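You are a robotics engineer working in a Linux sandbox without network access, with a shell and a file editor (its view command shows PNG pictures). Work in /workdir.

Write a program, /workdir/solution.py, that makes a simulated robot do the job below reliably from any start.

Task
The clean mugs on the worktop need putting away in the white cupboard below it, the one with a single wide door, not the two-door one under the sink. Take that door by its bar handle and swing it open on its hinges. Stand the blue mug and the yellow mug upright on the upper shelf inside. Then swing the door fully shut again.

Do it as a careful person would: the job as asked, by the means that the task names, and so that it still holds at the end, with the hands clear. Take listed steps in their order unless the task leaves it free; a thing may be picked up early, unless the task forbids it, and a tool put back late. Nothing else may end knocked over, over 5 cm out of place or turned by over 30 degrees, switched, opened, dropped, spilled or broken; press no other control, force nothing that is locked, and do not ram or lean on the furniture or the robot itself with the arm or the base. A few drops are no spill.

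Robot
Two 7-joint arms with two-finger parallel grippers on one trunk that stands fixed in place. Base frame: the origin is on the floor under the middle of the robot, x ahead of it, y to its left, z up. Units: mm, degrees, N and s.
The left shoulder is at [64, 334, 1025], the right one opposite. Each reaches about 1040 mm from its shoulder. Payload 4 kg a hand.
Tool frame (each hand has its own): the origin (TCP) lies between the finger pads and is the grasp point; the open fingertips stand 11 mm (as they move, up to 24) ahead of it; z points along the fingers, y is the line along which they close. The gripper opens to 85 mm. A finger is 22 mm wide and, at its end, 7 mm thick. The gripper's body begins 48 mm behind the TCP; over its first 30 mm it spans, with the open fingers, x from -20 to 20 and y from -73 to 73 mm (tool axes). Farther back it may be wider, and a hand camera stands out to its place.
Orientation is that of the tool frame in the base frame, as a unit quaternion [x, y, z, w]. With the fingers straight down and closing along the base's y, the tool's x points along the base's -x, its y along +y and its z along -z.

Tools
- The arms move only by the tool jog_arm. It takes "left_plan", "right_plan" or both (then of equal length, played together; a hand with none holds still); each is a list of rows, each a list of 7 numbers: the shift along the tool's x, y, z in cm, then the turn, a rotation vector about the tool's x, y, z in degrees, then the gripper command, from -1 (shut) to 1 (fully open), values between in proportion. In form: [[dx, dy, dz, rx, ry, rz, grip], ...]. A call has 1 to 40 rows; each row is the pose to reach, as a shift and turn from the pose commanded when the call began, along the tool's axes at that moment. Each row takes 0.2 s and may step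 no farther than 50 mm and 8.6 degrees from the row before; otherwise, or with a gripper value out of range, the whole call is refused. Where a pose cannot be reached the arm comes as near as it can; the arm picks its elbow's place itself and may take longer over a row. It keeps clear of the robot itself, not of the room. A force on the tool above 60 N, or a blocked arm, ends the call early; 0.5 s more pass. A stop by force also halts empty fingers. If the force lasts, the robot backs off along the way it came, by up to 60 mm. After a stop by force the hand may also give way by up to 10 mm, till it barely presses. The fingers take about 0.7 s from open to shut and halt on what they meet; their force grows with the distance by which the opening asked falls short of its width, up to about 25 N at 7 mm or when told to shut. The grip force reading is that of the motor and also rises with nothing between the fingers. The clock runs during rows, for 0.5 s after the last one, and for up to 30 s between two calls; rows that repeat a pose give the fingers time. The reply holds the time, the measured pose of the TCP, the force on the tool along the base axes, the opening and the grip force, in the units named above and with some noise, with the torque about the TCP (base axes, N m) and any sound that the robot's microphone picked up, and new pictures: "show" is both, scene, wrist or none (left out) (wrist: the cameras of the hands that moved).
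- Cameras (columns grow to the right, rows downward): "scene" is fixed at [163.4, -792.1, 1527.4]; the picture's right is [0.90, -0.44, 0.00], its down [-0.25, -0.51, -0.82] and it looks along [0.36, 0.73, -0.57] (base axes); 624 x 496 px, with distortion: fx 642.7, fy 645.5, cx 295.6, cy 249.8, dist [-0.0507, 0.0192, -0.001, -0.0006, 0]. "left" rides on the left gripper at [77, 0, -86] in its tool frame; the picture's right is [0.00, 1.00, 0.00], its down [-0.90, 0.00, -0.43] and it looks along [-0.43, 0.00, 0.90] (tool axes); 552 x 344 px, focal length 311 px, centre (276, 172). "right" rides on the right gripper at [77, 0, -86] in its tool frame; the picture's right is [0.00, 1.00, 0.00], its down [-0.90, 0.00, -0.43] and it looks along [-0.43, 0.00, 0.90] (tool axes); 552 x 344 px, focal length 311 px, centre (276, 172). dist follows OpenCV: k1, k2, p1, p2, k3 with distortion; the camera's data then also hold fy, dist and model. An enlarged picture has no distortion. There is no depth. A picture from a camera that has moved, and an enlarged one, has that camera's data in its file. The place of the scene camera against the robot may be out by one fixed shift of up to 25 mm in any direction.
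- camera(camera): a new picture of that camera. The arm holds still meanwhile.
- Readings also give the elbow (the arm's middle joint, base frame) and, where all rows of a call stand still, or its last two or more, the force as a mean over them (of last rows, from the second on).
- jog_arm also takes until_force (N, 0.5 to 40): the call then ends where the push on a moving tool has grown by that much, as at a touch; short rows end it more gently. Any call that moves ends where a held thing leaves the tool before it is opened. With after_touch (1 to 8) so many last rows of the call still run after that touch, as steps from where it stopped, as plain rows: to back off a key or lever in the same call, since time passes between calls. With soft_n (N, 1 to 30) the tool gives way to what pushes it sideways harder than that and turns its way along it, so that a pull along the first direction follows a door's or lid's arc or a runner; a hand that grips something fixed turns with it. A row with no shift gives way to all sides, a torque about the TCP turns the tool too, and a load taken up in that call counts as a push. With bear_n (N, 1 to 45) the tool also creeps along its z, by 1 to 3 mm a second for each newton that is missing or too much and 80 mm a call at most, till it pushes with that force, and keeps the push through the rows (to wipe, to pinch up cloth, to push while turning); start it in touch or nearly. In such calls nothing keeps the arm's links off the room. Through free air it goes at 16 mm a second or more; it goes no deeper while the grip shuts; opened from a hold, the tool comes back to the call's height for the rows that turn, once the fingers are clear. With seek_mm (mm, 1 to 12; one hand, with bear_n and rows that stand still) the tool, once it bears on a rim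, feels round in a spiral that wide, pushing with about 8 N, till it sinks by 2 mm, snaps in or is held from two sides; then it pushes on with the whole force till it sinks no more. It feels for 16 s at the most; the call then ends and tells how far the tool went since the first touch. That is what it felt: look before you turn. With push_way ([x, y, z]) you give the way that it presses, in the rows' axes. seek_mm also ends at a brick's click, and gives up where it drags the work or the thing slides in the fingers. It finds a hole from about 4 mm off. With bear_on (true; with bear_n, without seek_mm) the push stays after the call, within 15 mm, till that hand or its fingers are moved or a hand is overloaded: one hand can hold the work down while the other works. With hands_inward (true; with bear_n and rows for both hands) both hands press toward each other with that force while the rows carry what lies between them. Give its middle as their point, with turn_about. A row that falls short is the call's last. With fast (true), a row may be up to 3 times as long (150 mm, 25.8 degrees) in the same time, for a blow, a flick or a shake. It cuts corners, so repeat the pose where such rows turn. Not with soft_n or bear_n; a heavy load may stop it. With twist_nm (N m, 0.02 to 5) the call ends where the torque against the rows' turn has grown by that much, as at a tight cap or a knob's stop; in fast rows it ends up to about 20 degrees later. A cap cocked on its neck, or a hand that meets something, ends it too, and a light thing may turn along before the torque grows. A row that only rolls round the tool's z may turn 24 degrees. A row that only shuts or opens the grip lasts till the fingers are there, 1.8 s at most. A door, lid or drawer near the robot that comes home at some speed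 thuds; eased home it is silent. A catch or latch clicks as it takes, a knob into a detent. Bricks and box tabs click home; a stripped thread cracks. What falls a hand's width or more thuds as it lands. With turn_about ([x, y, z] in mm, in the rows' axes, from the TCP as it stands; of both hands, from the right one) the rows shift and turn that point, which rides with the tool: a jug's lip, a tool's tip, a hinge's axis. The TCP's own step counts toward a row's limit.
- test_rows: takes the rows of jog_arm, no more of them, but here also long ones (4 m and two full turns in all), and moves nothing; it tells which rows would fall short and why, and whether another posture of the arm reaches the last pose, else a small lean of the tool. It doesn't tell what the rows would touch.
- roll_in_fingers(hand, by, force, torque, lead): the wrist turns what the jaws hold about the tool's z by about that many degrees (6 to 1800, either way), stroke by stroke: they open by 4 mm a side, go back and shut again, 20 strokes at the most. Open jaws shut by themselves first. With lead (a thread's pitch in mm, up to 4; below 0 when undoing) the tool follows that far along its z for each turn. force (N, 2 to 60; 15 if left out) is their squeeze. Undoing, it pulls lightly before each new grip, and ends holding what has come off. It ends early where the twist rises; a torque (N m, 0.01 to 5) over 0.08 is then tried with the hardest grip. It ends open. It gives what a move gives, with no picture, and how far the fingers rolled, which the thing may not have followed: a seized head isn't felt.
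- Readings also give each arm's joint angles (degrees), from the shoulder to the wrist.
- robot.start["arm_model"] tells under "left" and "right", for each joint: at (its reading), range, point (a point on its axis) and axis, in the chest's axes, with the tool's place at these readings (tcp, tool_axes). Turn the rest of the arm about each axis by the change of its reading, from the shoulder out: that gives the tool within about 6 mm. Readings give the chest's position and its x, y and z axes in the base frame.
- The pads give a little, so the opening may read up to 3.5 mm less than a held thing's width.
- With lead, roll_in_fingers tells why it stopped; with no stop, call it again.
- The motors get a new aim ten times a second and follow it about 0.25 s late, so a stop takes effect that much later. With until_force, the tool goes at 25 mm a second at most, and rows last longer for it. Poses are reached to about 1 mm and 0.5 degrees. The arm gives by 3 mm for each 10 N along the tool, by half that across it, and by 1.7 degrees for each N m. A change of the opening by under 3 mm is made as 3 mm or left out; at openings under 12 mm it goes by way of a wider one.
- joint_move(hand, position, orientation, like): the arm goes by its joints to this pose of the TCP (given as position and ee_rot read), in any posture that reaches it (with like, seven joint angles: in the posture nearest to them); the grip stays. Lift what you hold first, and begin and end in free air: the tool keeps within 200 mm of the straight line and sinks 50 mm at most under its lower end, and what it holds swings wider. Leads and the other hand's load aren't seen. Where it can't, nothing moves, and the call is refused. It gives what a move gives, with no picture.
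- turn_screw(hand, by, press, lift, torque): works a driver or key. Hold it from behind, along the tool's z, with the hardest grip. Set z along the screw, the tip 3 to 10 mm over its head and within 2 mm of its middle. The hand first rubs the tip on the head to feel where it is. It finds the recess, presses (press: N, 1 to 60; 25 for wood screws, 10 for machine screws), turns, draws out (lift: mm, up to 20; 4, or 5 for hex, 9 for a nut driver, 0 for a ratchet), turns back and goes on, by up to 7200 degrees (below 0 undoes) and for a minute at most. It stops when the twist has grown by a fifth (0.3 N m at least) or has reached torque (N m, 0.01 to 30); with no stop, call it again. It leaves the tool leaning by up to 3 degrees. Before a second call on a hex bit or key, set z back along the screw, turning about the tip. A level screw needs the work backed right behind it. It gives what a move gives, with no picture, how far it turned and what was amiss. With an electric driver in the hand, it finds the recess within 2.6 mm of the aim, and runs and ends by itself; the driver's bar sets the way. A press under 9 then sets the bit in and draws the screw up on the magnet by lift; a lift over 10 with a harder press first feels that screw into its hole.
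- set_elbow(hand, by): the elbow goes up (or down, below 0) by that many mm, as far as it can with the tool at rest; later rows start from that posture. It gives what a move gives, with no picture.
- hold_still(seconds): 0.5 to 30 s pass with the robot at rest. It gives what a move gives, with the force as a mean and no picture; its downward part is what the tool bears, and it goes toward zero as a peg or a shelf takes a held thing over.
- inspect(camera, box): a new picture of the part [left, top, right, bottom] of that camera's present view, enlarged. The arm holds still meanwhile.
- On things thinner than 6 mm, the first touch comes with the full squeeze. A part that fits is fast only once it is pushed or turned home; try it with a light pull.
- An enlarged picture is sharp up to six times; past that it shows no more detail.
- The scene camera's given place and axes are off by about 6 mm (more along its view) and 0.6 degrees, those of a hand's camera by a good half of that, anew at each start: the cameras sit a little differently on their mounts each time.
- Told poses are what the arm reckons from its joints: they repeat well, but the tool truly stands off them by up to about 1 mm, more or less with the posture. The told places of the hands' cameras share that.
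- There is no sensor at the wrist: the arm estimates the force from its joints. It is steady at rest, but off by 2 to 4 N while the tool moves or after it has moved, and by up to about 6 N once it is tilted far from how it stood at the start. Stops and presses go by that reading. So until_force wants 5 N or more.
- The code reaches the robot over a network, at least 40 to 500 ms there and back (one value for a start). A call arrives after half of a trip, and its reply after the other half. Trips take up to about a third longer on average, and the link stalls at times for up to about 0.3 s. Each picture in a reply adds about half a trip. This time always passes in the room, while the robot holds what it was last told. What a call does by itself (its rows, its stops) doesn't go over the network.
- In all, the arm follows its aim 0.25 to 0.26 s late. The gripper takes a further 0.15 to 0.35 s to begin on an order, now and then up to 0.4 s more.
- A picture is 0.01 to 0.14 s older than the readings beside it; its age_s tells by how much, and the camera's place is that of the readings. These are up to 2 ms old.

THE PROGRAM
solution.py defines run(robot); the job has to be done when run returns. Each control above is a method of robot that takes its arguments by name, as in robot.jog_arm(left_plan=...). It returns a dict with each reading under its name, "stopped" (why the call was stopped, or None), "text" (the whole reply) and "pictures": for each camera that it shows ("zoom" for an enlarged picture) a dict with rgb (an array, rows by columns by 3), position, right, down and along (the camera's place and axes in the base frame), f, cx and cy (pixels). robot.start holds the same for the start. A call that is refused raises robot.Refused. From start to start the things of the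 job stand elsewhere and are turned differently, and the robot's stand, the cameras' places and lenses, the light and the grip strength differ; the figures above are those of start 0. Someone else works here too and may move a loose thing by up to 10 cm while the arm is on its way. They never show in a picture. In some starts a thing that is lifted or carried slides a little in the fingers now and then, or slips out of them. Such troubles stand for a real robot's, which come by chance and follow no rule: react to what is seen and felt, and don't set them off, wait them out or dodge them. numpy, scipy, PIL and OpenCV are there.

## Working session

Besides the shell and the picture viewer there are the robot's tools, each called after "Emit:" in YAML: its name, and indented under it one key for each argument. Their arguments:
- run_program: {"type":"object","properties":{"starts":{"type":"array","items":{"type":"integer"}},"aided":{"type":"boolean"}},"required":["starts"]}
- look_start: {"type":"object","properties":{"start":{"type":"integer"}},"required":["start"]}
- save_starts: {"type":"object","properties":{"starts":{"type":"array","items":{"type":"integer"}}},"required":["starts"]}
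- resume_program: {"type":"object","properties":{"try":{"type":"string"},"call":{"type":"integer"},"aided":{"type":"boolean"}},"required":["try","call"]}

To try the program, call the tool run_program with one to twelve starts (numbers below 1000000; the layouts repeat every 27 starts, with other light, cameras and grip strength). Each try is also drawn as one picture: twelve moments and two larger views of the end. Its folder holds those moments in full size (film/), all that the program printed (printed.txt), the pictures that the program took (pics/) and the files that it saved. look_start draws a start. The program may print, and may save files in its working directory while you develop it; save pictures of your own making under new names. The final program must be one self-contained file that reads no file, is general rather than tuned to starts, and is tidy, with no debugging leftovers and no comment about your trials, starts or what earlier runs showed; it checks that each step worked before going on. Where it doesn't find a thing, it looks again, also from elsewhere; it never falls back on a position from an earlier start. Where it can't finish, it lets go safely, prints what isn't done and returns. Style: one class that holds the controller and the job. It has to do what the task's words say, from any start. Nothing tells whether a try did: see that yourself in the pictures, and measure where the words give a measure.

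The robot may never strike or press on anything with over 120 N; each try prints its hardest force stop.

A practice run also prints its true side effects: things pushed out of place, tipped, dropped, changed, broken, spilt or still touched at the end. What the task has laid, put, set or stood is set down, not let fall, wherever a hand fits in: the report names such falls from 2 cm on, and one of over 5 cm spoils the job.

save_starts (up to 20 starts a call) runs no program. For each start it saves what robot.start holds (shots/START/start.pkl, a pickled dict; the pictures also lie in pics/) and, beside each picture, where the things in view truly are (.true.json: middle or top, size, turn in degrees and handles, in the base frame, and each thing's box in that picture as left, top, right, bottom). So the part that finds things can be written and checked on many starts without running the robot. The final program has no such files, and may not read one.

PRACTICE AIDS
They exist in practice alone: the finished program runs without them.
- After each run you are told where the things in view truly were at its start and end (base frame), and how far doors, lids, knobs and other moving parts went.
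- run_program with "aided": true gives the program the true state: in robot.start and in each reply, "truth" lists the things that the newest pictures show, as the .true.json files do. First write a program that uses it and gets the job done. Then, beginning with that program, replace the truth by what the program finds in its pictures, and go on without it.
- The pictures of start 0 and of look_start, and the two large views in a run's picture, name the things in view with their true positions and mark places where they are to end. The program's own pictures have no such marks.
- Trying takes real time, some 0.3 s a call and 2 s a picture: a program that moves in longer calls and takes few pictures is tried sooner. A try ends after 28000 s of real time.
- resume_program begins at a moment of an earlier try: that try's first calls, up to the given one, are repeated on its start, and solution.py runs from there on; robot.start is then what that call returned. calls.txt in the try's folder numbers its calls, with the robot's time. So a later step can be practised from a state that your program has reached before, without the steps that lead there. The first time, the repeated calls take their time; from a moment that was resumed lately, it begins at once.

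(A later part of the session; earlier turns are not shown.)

```bash
cd /workdir; ls; ls dev; wc -l dev/*.py; cat dev/p1_head.py
```

```text
dev
pics
runs
shots
solution.py
start0
base.py
build.sh
data.py
dbg.py
e1.py
e2.py
e3.py
fing.py
geo.py
hd.py
log.py
m.png
m1.py
m2.png
m2.py
mont.py
offplan.py
p1_head.py
p2_see.py
p2_truth.py
p3_job.py
rect.py
s1.png
s2.png
sheet.py
sol.py
sol_truth.py
t1.py
t10.py
t11.py
t2.py
t3.py
t4.py
t5.py
t6.py
t7.py
t8.py
t9.py
tab.py
why.py
    71 dev/base.py
    24 dev/data.py
    26 dev/dbg.py
    24 dev/e1.py
    22 dev/e2.py
    23 dev/e3.py
    21 dev/fing.py
    31 dev/geo.py
    13 dev/hd.py
    42 dev/log.py
    30 dev/m1.py
    19 dev/m2.py
     8 dev/mont.py
    22 dev/offplan.py
   355 dev/p1_head.py
   292 dev/p2_see.py
    38 dev/p2_truth.py
   336 dev/p3_job.py
    13 dev/rect.py
    11 dev/sheet.py
   983 dev/sol.py
   719 dev/sol_truth.py
    13 dev/t1.py
    10 dev/t10.py
    25 dev/t11.py
    16 dev/t2.py
    14 dev/t3.py
    19 dev/t4.py
    27 dev/t5.py
    24 dev/t6.py
    17 dev/t7.py
    13 dev/t8.py
    13 dev/t9.py
    13 dev/tab.py
    10 dev/why.py
  3337 total
"""Put the blue and the yellow mug on the upper shelf of the single-door cupboard.

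Units are mm, degrees and N. Poses are 4 x 4 matrices in the cupboard frame: its origin is on the
floor under the hinge, x points into the cupboard, y along the shut door and z up. Where that frame
and the mugs lie is found in the pictures; only the shapes of the things are given here.
"""
import itertools
from types import SimpleNamespace

import cv2
import numpy as np
from scipy import ndimage
from scipy.spatial.transform import Rotation


class MugStower:
    """The controller of both arms, and the job."""

    class Trouble(Exception):
        """A step did not work."""

    HANDS = ("left", "right")
    COLOURS = ("blue", "yellow")

    # The cupboard.
    WORKTOP, UNDERSIDE, OVERHANG, COUNTER_END = 910.0, 868.0, 39.0, -22.0
    DOOR_WIDTH, DOOR_THICKNESS, DOOR_BOTTOM, DOOR_TOP = 596.0, 18.0, 152.0, 868.0
    BAR, BAR_ENDS, BAR_RADIUS, BAR_GRIP = (-38.0, 560.0), (661.0, 831.0), 6.0, 795.0
    DOOR_GAPS, SINK_BARS = (598.0, 1020.0), ((-38, 982, 510, 680), (-38, 1058, 510, 680))
    SHELF_FRONT, SHELF_THICKNESS, INNER_WALLS = 27.0, 18.0, (38.0, 572.0)
    # Boxes (least corner, greatest corner) that the arms keep out of.
    KEEP_OUT = (
        ((-38, -30, 868), (620, 2500, 910)),      # worktop
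        ((18, -30, 848), (620, 2500, 870)),       # rail under it
        ((0, -30, 0), (620, 38, 870)),            # side of the cupboard at the hinge
        ((0, 572, 0), (620, 2500, 870)),          # other side, and the next cupboards
        ((-46, 680, 0), (0, 2500, 870)),          # their handles
        ((260, -30, 910), (620, 2500, 1130)),     # things at the back of the worktop
        ((95, 420, 910), (620, 2500, 1060)),      # things by the sink
        ((-800, -700, 0), (800, -90, 885)),       # ironing board
        ((-800, -700, 0), (800, -140, 1040)),     # things on it
    )

    # A mug: its frame is in the middle of its foot, with x toward the handle.
    MUG_RADIUS, MUG_HEIGHT, MUG_RIM = 39.3, 95.0, 38.3
    MUG_BOTTOM = (34.0, 8.0)
    MUG_HANDLE = ((39, 75), (46, 80), (52, 81.5), (62, 76), (69, 67), (72.5, 56), (69, 39),
                  (57, 23), (48, 17), (39, 17))
    # Grasps round its body: the hand's tilt, how far the TCP is below the rim and short of the axis,
    # the angles between heading and handle at which the fingers clear the handle, and a cost.
    BODY_GRASPS = ((30, 34, 2, (0, 54), 0), (20, 34, 2, (0, 54), 2), (40, 22, 2, (156, 180), 8),
                   (30, 13, 4, (158, 180), 16), (50, 14, 4, (132, 180), 22))

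    # The robot: its plate and posts in the base frame, and balls (x, y, z, radius) in the tool
    # frame that cover the hand and one open finger.
    BODY = (((-100, -465, 690), (165, 465, 740)), ((-70, -30, 740), (-10, 30, 1600)))
    HAND_BALLS = ((0, 0, -100, 42), (0, 0, -150, 42), (0, 0, -200, 44), (0, 0, -255, 50),
                  (-45, 0, -92, 20), (-45, 0, -115, 20), (83, 0, -99, 22), (55, 0, -120, 15),
                  (60, 25, -158, 28), (60, -25, -158, 28))
    FINGER_BALLS = ((0, 47, 2, 12), (0, 52, -20, 14), (0, 59, -42, 16), (0, 57, -70, 18),
                    (0, 28, -62, 20))
    FULL_OPENING = 85.0
    # Bearings of the arm to choose from: how far the elbow leans, and which way the wrist bends.
    BEARINGS = ((0, 40), (0, -40), (-30, 40), (30, 40), (-30, -40), (30, -40))
    PARKED = (-15.0, -12.0, 0.0, 80.0, 0.0, 105.0, 0.0)

    def __init__(self, robot):
        self.robot = robot
        self.state = robot.start
        self.opening = {hand: self.FULL_OPENING for hand in self.HANDS}
        self.cupboard = np.eye(4)      # the cupboard frame in the base frame
        self.door_angle = 0.0
        self.door_plan = None
        self.shelf = None              # height of the upper shelf
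        self.mugs = {}                 # colour: pose, as last seen
        self.stowed = set()
        self.holding = None            # the plan of the mug that is in a hand
        self.shoulders = {hand: np.add(robot.start["arm_model"][hand]["point"][1], robot.start["chest position"])
                          for hand in self.HANDS}
        self.shifts = {hand: np.zeros(3) for hand in self.HANDS}    # of the cameras on their mounts
        self.pad_pictures = {hand: [] for hand in self.HANDS}

    # ---------------------------------------------------------------- geometry

    @staticmethod
    def pose(place=(0, 0, 0), yaw=0.0, pitch=0.0, roll=0.0):
        matrix = np.eye(4)
        matrix[:3, :3] = Rotation.from_euler("ZYX", (yaw, pitch, roll), degrees=True).as_matrix()
        matrix[:3, 3] = place
        return matrix

    @staticmethod
    def poses(places, angles=0.0, axis="z"):
        """A stack of poses, each turned about the one axis."""
        stack = np.tile(np.eye(4), (len(places), 1, 1))
        stack[:, :3, :3] = Rotation.from_euler(axis, np.reshape(angles, (-1, 1)), degrees=True).as_matrix()
        stack[:, :3, 3] = places
        return stack

    @classmethod
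    def hand_pose(cls, place, heading, tilt):
        """Fingers point along the heading, tilted down from level, with the camera on top."""
        return cls.pose(place, heading, tilt - 90.0, 180.0)

    @classmethod
    def backed_off(cls, pose, distance):
        return pose @ cls.pose((0, 0, -distance))

    @classmethod
    def raised(cls, pose, height):
        return cls.pose((0, 0, height)) @ pose

    @staticmethod
    def placed(pose, points):
        """Points given in the frame of the pose (or of a stack of poses), seen from outside."""
        return np.asarray(points, float) @ np.swapaxes(pose[..., :3, :3], -1, -2) + pose[..., None, :3, 3]

    @staticmethod
    def wrapped(angle):
        return (angle + 180.0) % 360.0 - 180.0

    @staticmethod
    def yaw_of(pose):
        return np.degrees(np.arctan2(pose[1, 0], pose[0, 0]))

    @staticmethod
    def lean_of(pose):
        return np.degrees(np.arccos(np.clip(pose[2, 2], -1, 1)))

    @staticmethod
    def box_distance(points, box):
        low, high = np.asarray(box, float)
        outside = np.abs(points - (low + high) / 2) - (high - low) / 2
        return np.linalg.norm(np.maximum(outside, 0), axis=-1) + np.minimum(outside.max(axis=-1), 0)

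    @staticmethod
    def interpolated(routes, pace, turn=6.5):
        """Even steps along routes (count, waypoints, 4, 4), and for each step the leg it is on."""
        steps, legs = [], []
        for leg in range(routes.shape[1] - 1):
            first, last = routes[:, leg], routes[:, leg + 1]
            shift = last[:, :3, 3] - first[:, :3, 3]
            twist = Rotation.from_matrix(last[:, :3, :3] @ first[:, :3, :3].swapaxes(1, 2)).as_rotvec()
            count = int(np.ceil(max(1, np.linalg.norm(shift, axis=1).max() / pace,
                                    np.degrees(np.linalg.norm(twist, axis=1).max()) / turn)))
            for share in np.arange(1, count + 1) / count:
                step = first.copy()
                step[:, :3, :3] = Rotation.from_rotvec(twist * share).as_matrix() @ first[:, :3, :3]
                step[:, :3, 3] += shift * share
                steps.append(step)
                legs.append(leg)
        return np.stack(steps, axis=1), np.array(legs)

    # ---------------------------------------------------------------- arm model and clearance

    def joints(self, hand):
        return np.array(self.state[hand + "_joint angles"], float)

    def tool(self, hand):
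        pose = np.eye(4)
        pose[:3, :3] = Rotation.from_quat(self.state[hand + "_ee_rot"]).as_matrix()
        pose[:3, 3] = self.state[hand + "_position"]
        return np.linalg.inv(self.cupboard) @ pose

    def force(self, hand):
        return self.cupboard[:3, :3].T @ np.array(self.state[hand + "_ft_force"], float)

    def chain(self, hand, postures):
        """Tool poses, joint points and joint axes for postures (count, 7)."""
        model = self.robot.start["arm_model"][hand]
        chest = self.pose(self.robot.start["chest position"])
        link = np.tile(np.linalg.inv(self.cupboard) @ chest, (len(postures), 1, 1))
        points, axes = [], []
        for point, axis, change in zip(np.array(model["point"]), np.array(model["axis"]),
                                       np.radians(postures - model["at"]).T):
            points.append(link[:, :3, :3] @ point + link[:, :3, 3])
            axes.append(link[:, :3, :3] @ axis)
            joint = np.tile(np.eye(4), (len(postures), 1, 1))
            joint[:, :3, :3] = Rotation.from_rotvec(change[:, None] * axis).as_matrix()
            joint[:, :3, 3] = point - joint[:, :3, :3] @ point
            link = link @ joint
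        tool = self.pose(model["tcp"])
        tool[:3, :3] = Rotation.from_matrix(np.transpose(model["tool_axes"])).as_matrix()
        return link @ tool, np.stack(points, axis=1), np.stack(axes, axis=1)

    def solved(self, hand, postures, goals, rounds, keep_swivel=False):
        """The postures, moved toward the goal poses by the least joint motion, as the arm does."""
        low, high = np.transpose(self.robot.start["arm_model"][hand]["range"])
        lever = 300.0
        for _ in range(rounds):
            tools, points, axes = self.chain(hand, postures)
            twist = Rotation.from_matrix(goals[:, :3, :3] @ tools[:, :3, :3].swapaxes(1, 2)).as_rotvec()
            error = np.hstack([(goals[:, :3, 3] - tools[:, :3, 3]) / lever, twist])
            jacobian = np.dstack([np.cross(axes, tools[:, None, :3, 3] - points) / lever, axes])
            if keep_swivel:
                jacobian[:, 2] = 0
            normal = jacobian.swapaxes(1, 2) @ jacobian + 1e-3 * np.eye(6)
            change = np.degrees(jacobian @ np.linalg.solve(normal, error[..., None]))[..., 0]
            change /= np.maximum(1, np.abs(change).max(axis=1, keepdims=True) / 15)
            postures = np.clip(postures + change, low, high)
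        return postures

    def first_postures(self, hand, routes, bearings):
        """Postures at the start of the routes from which the arm ends them with the given bearings."""
        model = self.robot.start["arm_model"][hand]
        swivels, bends = np.transpose(bearings)
        wrists = self.placed(self.cupboard @ routes[:, -1], [(0, 0, -310)])[:, 0] - self.shoulders[hand]
        postures = np.tile((0.0, 40.0, 0.0, 85.0, 0.0, 0.0, 0.0), (len(routes), 1))
        postures[:, 0] = np.degrees(np.arctan2(wrists[:, 1], wrists[:, 0])) * model["axis"][0][2] + swivels
        postures[:, 2], postures[:, 5] = swivels, bends
        postures = self.solved(hand, postures, routes[:, -1], 30, keep_swivel=True)
        for goals in self.interpolated(routes[:, ::-1], 40.0)[0].swapaxes(0, 1):
            postures = self.solved(hand, postures, goals, 3)
        return postures

    def balls(self, hand, postures, opening):
        """Centres and radii of balls that cover the arm, with a reserve for the elbow's play."""
        tools, points, _ = self.chain(hand, postures)
        shoulder, elbow, wrist = points[:, 1], points[:, 3], points[:, 5]
        arm = [shoulder + (elbow - shoulder) * share for share in (0.45, 0.65, 0.85)]
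        arm += [elbow + (wrist - elbow) * share for share in np.linspace(0, 1, 6)]
        finger = np.array(self.FINGER_BALLS, float)
        finger[:, 1] -= (self.FULL_OPENING - opening) / 2 * np.array([1, 1, 0.85, 0.4, 0.3])
        grip = np.vstack([self.HAND_BALLS, finger, finger * (1, -1, 1, 1)])
        centres = np.hstack([np.stack(arm, axis=1), self.placed(tools, grip[:, :3])])
        return centres, np.r_[70, 75, 80, 80, 75, 70, 65, 62, 60, grip[:, 3]]

    def distance_to_robot(self, hand, points):
        """Distance to the robot's plate and posts and to the arm of the other hand."""
        in_base = self.placed(self.cupboard, points)
        found = [self.box_distance(in_base, box) for box in self.BODY]
        for side in self.HANDS:
            x, y, _ = self.robot.start["arm_model"][side]["point"][0]
            found.append(self.box_distance(in_base, ((x, y, 740), (x, y, 1025))) - 58)
        other = self.HANDS[hand == "left"]
        centres, radii = self.balls(other, self.joints(other)[None], self.FULL_OPENING)
        for centre, radius in zip(centres[0], np.minimum(radii, 55)):
            found.append(np.linalg.norm(points - centre, axis=-1) - radius)
        return np.min(found, axis=0)

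    def distance_to_loose(self, points, door_angles, but):
        """Distance of points (count, balls, 3) to the door and to the mugs but the one named."""
        turns = Rotation.from_euler("z", np.reshape(door_angles, (-1, 1)), degrees=True).as_matrix()
        on_door = points @ turns
        found = [self.box_distance(on_door, ((0, 0, self.DOOR_BOTTOM),
                                             (self.DOOR_THICKNESS, self.DOOR_WIDTH, self.DOOR_TOP)))]
        for colour, mug in self.mugs.items():
            if colour != but:
                local = self.placed(np.linalg.inv(mug), points)
                round_body = np.stack([np.hypot(local[..., 0], local[..., 1]), local[..., 2]], axis=-1)
                found.append(self.box_distance(round_body, ((-self.MUG_RADIUS, 0),
                                                            (self.MUG_RADIUS, self.MUG_HEIGHT))))
                found.append(self.box_distance(local, ((0, -7, 12), (77, 7, 86))))
        return np.min(found, axis=0)

    def leeway(self, hand, postures, opening, door_angles=None, but=None):
        """Room left at each posture: mm to the nearest obstacle, or as much to a joint's end."""
        centres, radii = self.balls(hand, postures, opening)
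        door_angles = self.door_angle if door_angles is None else door_angles
        distance = np.minimum(self.distance_to_robot(hand, centres),
                              self.distance_to_loose(centres, door_angles, but))
        boxes = list(self.KEEP_OUT)
        if self.shelf is not None:
            boxes.append(((self.SHELF_FRONT, 0, 0), (620, self.DOOR_WIDTH, self.shelf)))
        for box in boxes:
            distance = np.minimum(distance, self.box_distance(centres, box))
        low, high = np.transpose(self.robot.start["arm_model"][hand]["range"])
        low[3] = 14.0                   # an elbow straighter than this is at the end of its reach
        slack = np.minimum(postures - low, high - postures).min(axis=1)
        return np.minimum((distance - radii).min(axis=1), 3 * slack)

    def rehearse(self, hand, postures, routes, opening, but=None, door_angles=None, grips=None):
        """Play routes in the model. Gives the leeway on each leg, and the last postures.

        door_angles is the door's angle at each waypoint; grips are poses of a held mug in the tool.
        """
        steps, legs = self.interpolated(routes, 40.0)
        angles = np.full(len(legs), self.door_angle)
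        if door_angles is not None:
            for leg in set(legs):
                angles[legs == leg] = np.linspace(*door_angles[leg:leg + 2], np.sum(legs == leg) + 1)[1:]
        room = np.full((len(routes), routes.shape[1] - 1), np.inf)
        for goals, leg, angle in zip(steps.swapaxes(0, 1), legs, angles):
            before, postures = postures, self.solved(hand, postures, goals, 3)
            tools = self.chain(hand, postures)[0]
            miss = np.abs(self.placed(tools, 100 * np.eye(3)) - self.placed(goals, 100 * np.eye(3)))
            found = [room[:, leg], self.leeway(hand, postures, opening, angle, but),
                     40 - 10 * miss.max(axis=(1, 2)), 2 * (40 - np.abs(postures - before).max(axis=1))]
            if grips is not None:
                centres = self.placed(goals @ grips, ((0, 0, 25), (0, 0, 70), (55, 0, 52)))
                found.append((self.distance_to_loose(centres, angle, but) - (45, 45, 25)).min(axis=1))
            room[:, leg] = np.min(found, axis=0)
        return room, postures

    # ---------------------------------------------------------------- moving

    def jog(self, hand, rows, **options):
        command = 2 * self.opening[hand] / self.FULL_OPENING - 1
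        plan = [[*map(float, row), command] for row in rows]
        self.state = self.robot.jog_arm(**{hand + "_plan": plan}, **options)
        return self.state["stopped"]

    def glide(self, hand, route, pace=40.0, start=None, **options):
        """Move the tool through the poses in straight lines. Gives why it stopped early, if so.

        start is the pose last commanded, where a load keeps the tool off it.
        """
        here = self.tool(hand) if start is None else start
        steps = self.interpolated(np.array([[here, *route]]), pace)[0][0]
        for first in range(0, len(steps), 40):
            part = np.linalg.inv(here) @ steps[first:first + 40]
            turns = Rotation.from_matrix(part[:, :3, :3]).as_rotvec(degrees=True)
            stopped = self.jog(hand, np.hstack([part[:, :3, 3] / 10, turns]), **options)
            if stopped:
                return stopped
            here = here @ part[-1]
        return None

    def travel(self, hand, route, pace=40.0):
        """Glide through free air, and check that the tool arrived."""
        stopped = self.glide(hand, route, pace)
        if stopped or np.linalg.norm(self.tool(hand)[:3, 3] - route[-1][:3, 3]) > 12:
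            raise self.Trouble(f"the {hand} hand did not arrive: {stopped or 'out of reach'}")

    def set_opening(self, hand, opening):
        self.opening[hand] = opening
        self.jog(hand, np.zeros((2, 6)))
        return self.state[hand + "_grip_width"]

    def take_posture(self, hand, posture):
        """Go by the joints to a posture high above the furniture, by way of parking if need be."""
        if np.abs(self.joints(hand) - posture).max() < 3:
            return
        way = np.linspace(self.joints(hand), posture, 20)
        stages = [posture]
        if self.leeway(hand, way, self.opening[hand])[2:-2].min() < 10:
            stages.insert(0, np.array(self.PARKED))
        for stage in stages:
            goal = self.cupboard @ self.chain(hand, stage[None])[0][0]
            self.state = self.robot.joint_move(
                hand=hand, position=goal[:3, 3].tolist(), like=stage.tolist(),
                orientation=Rotation.from_matrix(goal[:3, :3]).as_quat().tolist())
            if self.state["stopped"]:
                raise self.Trouble(f"the {hand} arm was stopped: {self.state['stopped']}")

    def park(self, hand):
        self.take_posture(hand, np.array(self.PARKED))

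    def gate(self, hand, pose):
        """A pose above the given one and within reach, from which the arm may move by its joints."""
        pose = self.raised(pose, max(40.0, 1130.0 - pose[2, 3]))
        shoulder = self.placed(np.linalg.inv(self.cupboard), self.shoulders[hand][None])[0]
        arm = self.backed_off(pose, 310)[:3, 3] - shoulder
        excess = 1 - np.sqrt(max(700.0 ** 2 - arm[2] ** 2, 0)) / np.hypot(*arm[:2])
        return self.pose((*(-max(excess, 0) * arm[:2]), 0)) @ pose
```

```bash
cd /workdir; cat dev/p2_see.py
```

```text
    # ---------------------------------------------------------------- pictures

    def look(self, camera):
        return self.view_of(camera, self.robot.camera(camera=camera)["pictures"][camera])

    def view_of(self, camera, picture):
        """A picture with its camera. Its light is on a log scale, and NaN where fingers hide the room."""
        lens = np.array([[picture["f"], 0, picture["cx"]], [0, picture.get("fy", picture["f"]), picture["cy"]],
                         [0, 0, 1]])
        rgb = cv2.undistort(picture["rgb"], lens, np.array(picture.get("dist", np.zeros(5)), float))
        view = SimpleNamespace(lens=lens, place=self.pose(picture["position"]), light=np.log(rgb + np.float32(8)))
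        view.place[:3, :3] = np.transpose([picture["right"], picture["down"], picture["along"]])
        if camera in self.HANDS:
            view.place[:3, 3] += (self.cupboard @ self.tool(camera))[:3, :3] @ self.camera_shift(camera, view)
            view.light[self.finger_mask(camera, view)] = np.nan
        view.grey, view.pale = view.light.mean(axis=-1), view.light[..., 2] - view.light[..., 0]
        return view

    def camera_shift(self, hand, view):
        """How far a hand's camera sits off its told place, as the open pads show in its first pictures."""
        pictures = self.pad_pictures[hand]
        if len(pictures) < 4 and self.state[hand + "_grip_width"] > self.FULL_OPENING - 1:
            pictures.append(cv2.GaussianBlur(view.light, (0, 0), 0.8))
            light, tool, pads = np.mean(pictures, axis=0), self.tool(hand), []
            for side in (-1, 1):
                corners = np.array([(-11, 42.5, -20), (-11, 42.5, 11), (11, 42.5, 11), (11, 49.5, 11)]) * (1, side, 1)
                u, v = self.projected(view, tool, [(0, 42.5 * side, -8)])[0].astype(int)
                shade = np.median(light[v - 8:v + 9, u - 8:u + 9], axis=(0, 1))
                unlike = np.tanh(np.linalg.norm(light - shade, axis=-1) / 0.4)
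                pads.append((side * unlike, [self.line(*edge, 1.5) for edge in zip(corners, corners[1:])]))

            def fit(shifts, reach):
                tools = tool @ self.poses(-shifts)
                return sum(np.nansum(self.step(view, unlike, tools, np.vstack(edges[:2]), reach), axis=1)
                           + 2 * self.tally(self.step(view, light, tools, edges[2], reach), 0.8)
                           for unlike, edges in pads) - 0.03 * np.sum(shifts ** 2, axis=1)
            self.shifts[hand] = self.searched(fit, (0, 0, 0), (10, 10, 10), (1, 1, 1))[0]
        return self.shifts[hand]

    def finger_mask(self, hand, view):
        inner = self.state[hand + "_grip_width"] / 2
        tip = 25 - 13 * (inner / 42.5) ** 2
        pad = itertools.product((-12, 12), (inner - 1, inner + 10), (tip, tip - 42))
        back = itertools.product((-9, 9), (inner + 8, inner + 16), (tip - 6, tip - 42))
        links = itertools.product((-20, 20), (inner, inner + 18), (tip - 39, tip - 50))
        arms = itertools.product((-20, 20), (inner + 10, inner + 48), (tip - 54, tip - 62))
        mask = np.zeros(view.light.shape[:2], np.uint8)
        for part, side in itertools.product([list(pad), list(back), list(links), list(arms)], (-1, 1)):
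            corners = self.projected(view, self.tool(hand), np.multiply(part, (1, side, 1)))
            cv2.fillConvexPoly(mask, cv2.convexHull(corners.round().astype(np.int32)), 1)
        return mask > 0

    def projected(self, view, poses, points):
        """Pixels of points given in the frame of a pose, or of each of a stack of poses."""
        seen = self.placed(np.linalg.inv(view.place) @ self.cupboard @ poses, points)
        return seen @ view.lens[:2].T / np.where(seen[..., 2:] > 10, seen[..., 2:], np.nan)

    def eye(self, view):
        return (np.linalg.inv(self.cupboard) @ view.place)[:3, 3]

    def across(self, view, image, poses, curve, offsets):
        """The image along a curve, for each pose; one array for each offset to the curve's left."""
        pixels = self.projected(view, poses, curve)
        along = np.diff(pixels, axis=1)
        left = along[..., ::-1] * (1, -1) / (np.linalg.norm(along, axis=-1, keepdims=True) + 1e-6)
        spots = [np.nan_to_num(pixels[:, 1:] - along / 2 + left * offset, nan=-9.0) for offset in offsets]
        return [cv2.remap(image, spot.astype(np.float32), None, cv2.INTER_LINEAR, borderValue=(np.nan,) * 3)
                for spot in spots]

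    def step(self, view, image, poses, curve, reach):
        """How much brighter the image is on the left of the curve; for colours, how different."""
        left, right = self.across(view, image, poses, curve, (reach, -reach))
        return left - right if image.ndim == 2 else np.linalg.norm(left - right, axis=-1)

    def ridge(self, view, image, poses, curve, reach):
        """How much brighter the image is on the curve than beside it."""
        left, middle, right = self.across(view, image, poses, curve, (reach + 2, 0, -reach - 2))
        return middle - (left + right) / 2

    @staticmethod
    def tally(responses, scale):
        """The count of the pieces of a curve that respond by the scale or more."""
        return np.nansum(np.tanh(responses / scale), axis=1)

    @staticmethod
    def line(start, end, spacing):
        return np.linspace(start, end, int(np.linalg.norm(np.subtract(end, start)) / spacing) + 2)

    @staticmethod
    def circle(radius, height):
        angles = np.linspace(0, 2 * np.pi, 49)
        return np.c_[radius * np.cos(angles), radius * np.sin(angles), np.full(49, height)]

    @staticmethod
    def searched(fit, centre, spans, steps):
        """Where fit(candidates, reach in pixels) is best: on a wide grid, then on finer ones."""
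        steps = np.array(steps, float)
        for reach in (4.0, 3.0, 2.0, 1.5):
            counts = np.round(spans / np.maximum(steps, 1e-9))
            axes = [step * np.arange(-count, count + 1) for count, step in zip(counts, steps)]
            grid = centre + np.stack(np.meshgrid(*axes), axis=-1).reshape(-1, len(axes))
            scores = np.concatenate([fit(grid[first:first + 4000], reach) for first in range(0, len(grid), 4000)])
            centre, spans, steps = grid[np.argmax(scores)], 1.5 * steps, steps / 2
        return centre, scores.max()

    # ---------------------------------------------------------------- seeing the cupboard

    def front_fit(self, view):
        """A measure of how well the edges of the counter's front fit the view, for poses of the cupboard."""
        thin = cv2.morphologyEx(np.nan_to_num(view.grey, nan=4.0), cv2.MORPH_BLACKHAT, np.ones((7, 7)))
        thin = np.where(np.isnan(view.grey), np.nan, cv2.GaussianBlur(thin, (0, 0), 1.2))
        foot = self.line((0, 1400, self.DOOR_BOTTOM), (0, 40, self.DOOR_BOTTOM), 25)
        end = self.line((0, self.COUNTER_END, 20), (0, self.COUNTER_END, 800), 25)
        edge = self.line((-self.OVERHANG, 0, self.UNDERSIDE), (-self.OVERHANG, 1200, self.UNDERSIDE), 25)
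        slits = [self.line((2, y, 180), (2, y, 800), 25) for y in self.DOOR_GAPS]
        bars = [self.line((x, y, low), (x, y, high), 12) for x, y, low, high in
                ((*self.BAR, *self.BAR_ENDS), *self.SINK_BARS)]

        def fit(poses, reach):
            return (self.tally(self.step(view, view.pale, poses, foot, reach), 0.2)
                    + self.tally(self.step(view, view.grey, poses, end, reach), 0.4)
                    + self.tally(self.step(view, view.grey, poses, edge, reach), 0.3) / 2
                    + sum(self.tally(self.ridge(view, thin, poses, slit, reach), 0.06) for slit in slits + bars))
        return fit

    def see_cupboard(self, views):
        """The cupboard's frame and how well it fits, from the foot of the doors and the edges above it."""
        def frames(guesses):
            return self.poses(0 * guesses, guesses[:, 2]) @ self.poses(guesses * (1, 1, 0))

        yaws, distances = np.arange(-85.0, 86.0), np.arange(250.0, 1150.0, 6.0)
        foot = self.line((0, 900, self.DOOR_BOTTOM), (0, -900, self.DOOR_BOTTOM), 35)
        lines = frames(np.array([(distance, 0, yaw) for yaw in yaws for distance in distances]))
        support = sum(self.tally(self.step(view, view.pale, lines, foot, 3), 0.2)
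                      for view in views).reshape(len(yaws), -1)
        peaks = np.argwhere(support == ndimage.maximum_filter(support, 9))
        fits = [self.front_fit(view) for view in views]
        found = [self.searched(lambda guesses, reach: sum(fit(frames(guesses), reach) for fit in fits),
                               (distances[column], -200, yaws[row]), (8, 1000, 0), (8, 5, 1))
                 for row, column in sorted(peaks, key=lambda peak: -support[tuple(peak)])[:8]]
        best, score = max(found, key=lambda result: result[1])
        return frames(best[None])[0], score

    def bar_fit(self, view, doors):
        """The share of the bar that shows, for poses of the shut door. It mirrors the brown floor."""
        sight = self.eye(view)[:2] - self.BAR
        side = np.array((-sight[1], sight[0], 0)) / np.hypot(*sight)
        axis = self.line((*self.BAR, self.BAR_ENDS[0] + 4), (*self.BAR, self.BAR_ENDS[1] - 6), 5)
        bands = [self.across(view, view.pale, doors, axis + offset * side, (0,))[0] for offset in (-8, -3, 3, 8)]
        return self.tally(np.minimum(bands[0] - bands[1], bands[3] - bands[2]), 0.1) / len(axis)

    def see_shut_door(self, views):
        """The shut door's pose, from close views of its bar. None if the bar does not show."""
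        def doors(guesses):
            about_bar = self.poses((*self.BAR, 0) + guesses * (1, 1, 0), guesses[:, 2])
            return about_bar @ self.pose((*np.negative(self.BAR), 0))

        fronts = [self.front_fit(view) for view in views]
        best, _ = self.searched(
            lambda guesses, reach: sum(front(doors(guesses), reach) + 80 * self.bar_fit(view, doors(guesses))
                                       for view, front in zip(views, fronts)), (0, 0, 0), (30, 30, 1.5), (2, 2, 0.75))
        door = doors(best[None])
        return door[0] if np.mean([self.bar_fit(view, door) for view in views]) > 0.45 else None

    def see_door_angle(self, view):
        """The open door's angle, from the outline of its top seen from above. None if that does not show."""
        back, wide, top = self.DOOR_THICKNESS, self.DOOR_WIDTH, self.DOOR_TOP
        edges = (self.line((back, 470, top), (back, wide, top), 3), self.line((back, wide, top), (0, wide, top), 3))
        foot = self.line((0, wide, self.DOOR_BOTTOM), (0, 300, self.DOOR_BOTTOM), 10)

        def fit(angles, reach):
            doors = self.poses(np.zeros((len(angles), 3)), angles)
            return (sum(self.tally(self.step(view, view.light[..., 2], doors, edge, reach), 0.5) for edge in edges)
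                    + self.tally(self.step(view, view.light[..., 2], doors, foot, reach), 0.5) / 2)
        (angle,), score = self.searched(fit, (self.door_angle,), (12,), (0.1,))
        return angle if score > 22 else None

    def see_shelf(self, view):
        """The height of the upper shelf, from the two edges of its front. None if they do not show."""
        edges = [self.line((self.SHELF_FRONT, self.INNER_WALLS[1] - 30, z), (self.SHELF_FRONT, self.INNER_WALLS[0] + 30, z), 8)
                 for z in (0, -self.SHELF_THICKNESS)]

        def fit(heights, _):
            shelves = self.poses(heights * (0, 0, 1))
            return sum(self.tally(self.step(view, view.grey, shelves, edge, 1.5), 0.2) for edge in edges)
        (height,), score = self.searched(fit, (self.UNDERSIDE - 300,), (220,), (2,))
        self.parts = score
        return height if score > 25 else None

    # ---------------------------------------------------------------- seeing the mugs

    @staticmethod
    def tint(view, colour):
        """How strongly each pixel has the colour, against the greys round it. Above 1 it is a mug's glaze."""
        chroma = np.diff(cv2.GaussianBlur(view.light, (0, 0), 0.7), axis=-1)
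        greys = chroma[np.abs(chroma).max(axis=-1) < 0.25]
        green, blue = np.moveaxis(chroma - (np.median(greys, axis=0) if len(greys) else 0), -1, 0)
        if colour == "blue":
            return (blue - 0.55 * np.maximum(green - 0.1, 0)) / 0.12
        return (-blue - 3 * np.maximum(np.abs(green + 0.1) - 0.15, 0)) / 0.45

    def mug_outline(self, view, mug):
        """Which pixels the glaze of a mug at this pose would cover."""
        canvas = np.zeros(view.grey.shape, np.uint8)
        handle = [(reach, 0, height) for reach, height in self.MUG_HANDLE]
        top, foot, opening, handle = (
            np.nan_to_num(16 * self.projected(view, mug, points), nan=-1e5).astype(np.int32) for points in (
                self.circle(self.MUG_RADIUS, self.MUG_HEIGHT), self.circle(self.MUG_RADIUS - 2, 2),
                self.circle(self.MUG_RIM - 0.5, self.MUG_HEIGHT), handle))
        width = 11 * view.lens[0, 0] / np.linalg.norm(self.eye(view) - self.placed(mug, [(60, 0, 60)]))
        cv2.polylines(canvas, [handle], False, 1, max(1, round(width)), shift=4)
        cv2.fillConvexPoly(canvas, cv2.convexHull(np.vstack([top, foot])), 1, shift=4)
        cv2.fillConvexPoly(canvas, opening, 0, shift=4)
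        return canvas

    def handle_fit(self, view, mugs):
        """How well the handle's sides show against whatever is behind them, the mug included."""
        bow = np.array([(reach, 0, height) for reach, height in self.MUG_HANDLE[1:6]], float)
        bow = np.vstack([self.line(*ends, 3) for ends in zip(bow, bow[1:] - (0, 0, 0.1))])
        return sum(self.tally(self.step(view, view.light, mugs, bow + (0, side, 0), 2.0), 0.6) for side in (-6, 6))

    def rim_fit(self, view, tint, mugs, reach):
        """How well the rim, white inside a thin line of glaze, fits the view."""
        rim = self.circle(self.MUG_RIM, self.MUG_HEIGHT)
        outside, line, inside = self.across(view, view.light, mugs, rim, (-reach - 1, 0, reach + 1))
        contrast = np.maximum(np.linalg.norm(inside - line, axis=-1), np.linalg.norm(inside - outside, axis=-1) / 2)
        return (self.tally(contrast - 0.06, 0.35) + self.tally(self.ridge(view, tint, mugs, rim, reach), 0.4)) / 2

    def see_mug(self, view, colour, surface, yaw=None):
        """The pose of the mug of this colour, standing upright on a surface at that height; else None.

        yaw is where its handle was last seen to point; it counts where the view leaves that open.
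        """
        tint = self.tint(view, colour)
        glaze = np.nan_to_num(np.clip(2 * tint - 2, -1, 1)).astype(np.float32)
        _, labels, stats, centres = cv2.connectedComponentsWithStats(
            cv2.morphologyEx(np.uint8(glaze > 0), cv2.MORPH_CLOSE, np.ones((5, 5))))
        camera, found = np.linalg.inv(self.cupboard) @ view.place, []
        for label in 1 + np.argsort(-stats[1:, cv2.CC_STAT_AREA])[:3]:
            sight = camera[:3, :3] @ np.linalg.solve(view.lens, (*centres[label], 1))
            depth = (surface + 55 - camera[2, 3]) / sight[2]
            if 0 < depth < 1000 and stats[label, cv2.CC_STAT_AREA] * (depth / view.lens[0, 0]) ** 2 > 400:
                mug = self.fitted_mug(view, tint, glaze, (*(camera[:3, 3] + depth * sight)[:2], surface), yaw)
                drawn, seen = (self.mug_outline(view, mug) > 0) & (glaze != 0), (labels == label) & (glaze > 0)
                overlap = np.sum(drawn & (glaze > 0)) / max(np.sum(drawn | seen), 1)
                found.append((overlap, self.rim_fit(view, tint, mug[None], 2.0)[0], mug))
        overlap, rim, mug = max(found, key=lambda result: result[0] * result[1], default=(0, 0, None))
        self.overlap = overlap; self.rim = rim
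        return mug if overlap > 0.42 and rim > 15 else None

    def fitted_mug(self, view, tint, glaze, place, last_yaw):
        """Fit the mug's outline to a patch of glaze, then its rim to the edges, then its handle."""
        def cover(mugs):
            pixel = np.linalg.norm(self.eye(view) - place) / view.lens[0, 0]
            return pixel ** 2 * np.array([cv2.copyTo(glaze, self.mug_outline(view, mug)).sum() for mug in mugs])

        def best_yaw(pace):
            yaws = np.arange(0.0, 360.0, pace)
            mugs = self.poses([place] * len(yaws), yaws)
            known = 0 if last_yaw is None else 200 * np.exp(-(self.wrapped(yaws - last_yaw) / 15) ** 2)
            return yaws[np.argmax(cover(mugs) + 20 * self.handle_fit(view, mugs) + known)]

        yaw = last_yaw or 0.0
        for pace in (14, 5, 2):
            places = np.add(place, [(x * pace, y * pace, 0) for x in range(-3, 4) for y in range(-3, 4)])
            place = places[np.argmax(cover(self.poses(places, yaw)))]
            yaw = best_yaw(10)
        place = place + self.searched(lambda shifts, reach: self.rim_fit(view, tint, self.poses(place + shifts), reach),
                                      (0, 0, 0), (3, 3, 0), (1, 1, 0))[0]
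        return self.pose(place, best_yaw(2))

    def see_mouth(self, view, colour, expected, heading, held):
        """The pose of a mug right before the camera, from its rim and the dark bottom inside; else None.

        A mug that stands may be off to any side. One that is held may have slid down or pitched.
        """
        mouth = expected @ self.pose((0, 0, self.MUG_HEIGHT), heading - self.yaw_of(expected))
        tint, bottom = self.tint(view, colour), self.circle(*self.MUG_BOTTOM)

        def mugs(guesses):
            return mouth @ self.poses(guesses[:, :3], guesses[:, 3], "y") @ np.linalg.inv(mouth) @ expected

        def fits(guesses, reach):
            return (self.rim_fit(view, tint, mugs(guesses), reach),
                    -self.tally(self.step(view, view.grey, mugs(guesses), bottom, reach), 0.3) * held)
        grid = (((0, 0, -18, 0), (20, 0, 28, 24), (1.2, 1.5, 2, 3)) if held
                else ((0, 0, 0, 0), (14, 14, 0, 0), (1, 1, 1, 0)))
        best, _ = self.searched(lambda guesses, reach: sum(fits(guesses, reach)), *grid)
        rim, inside = np.ravel(fits(best[None], 2.0))
        self.parts = rim, inside
        return mugs(best[None])[0] if rim + inside > (20 if held else 14) else None
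```

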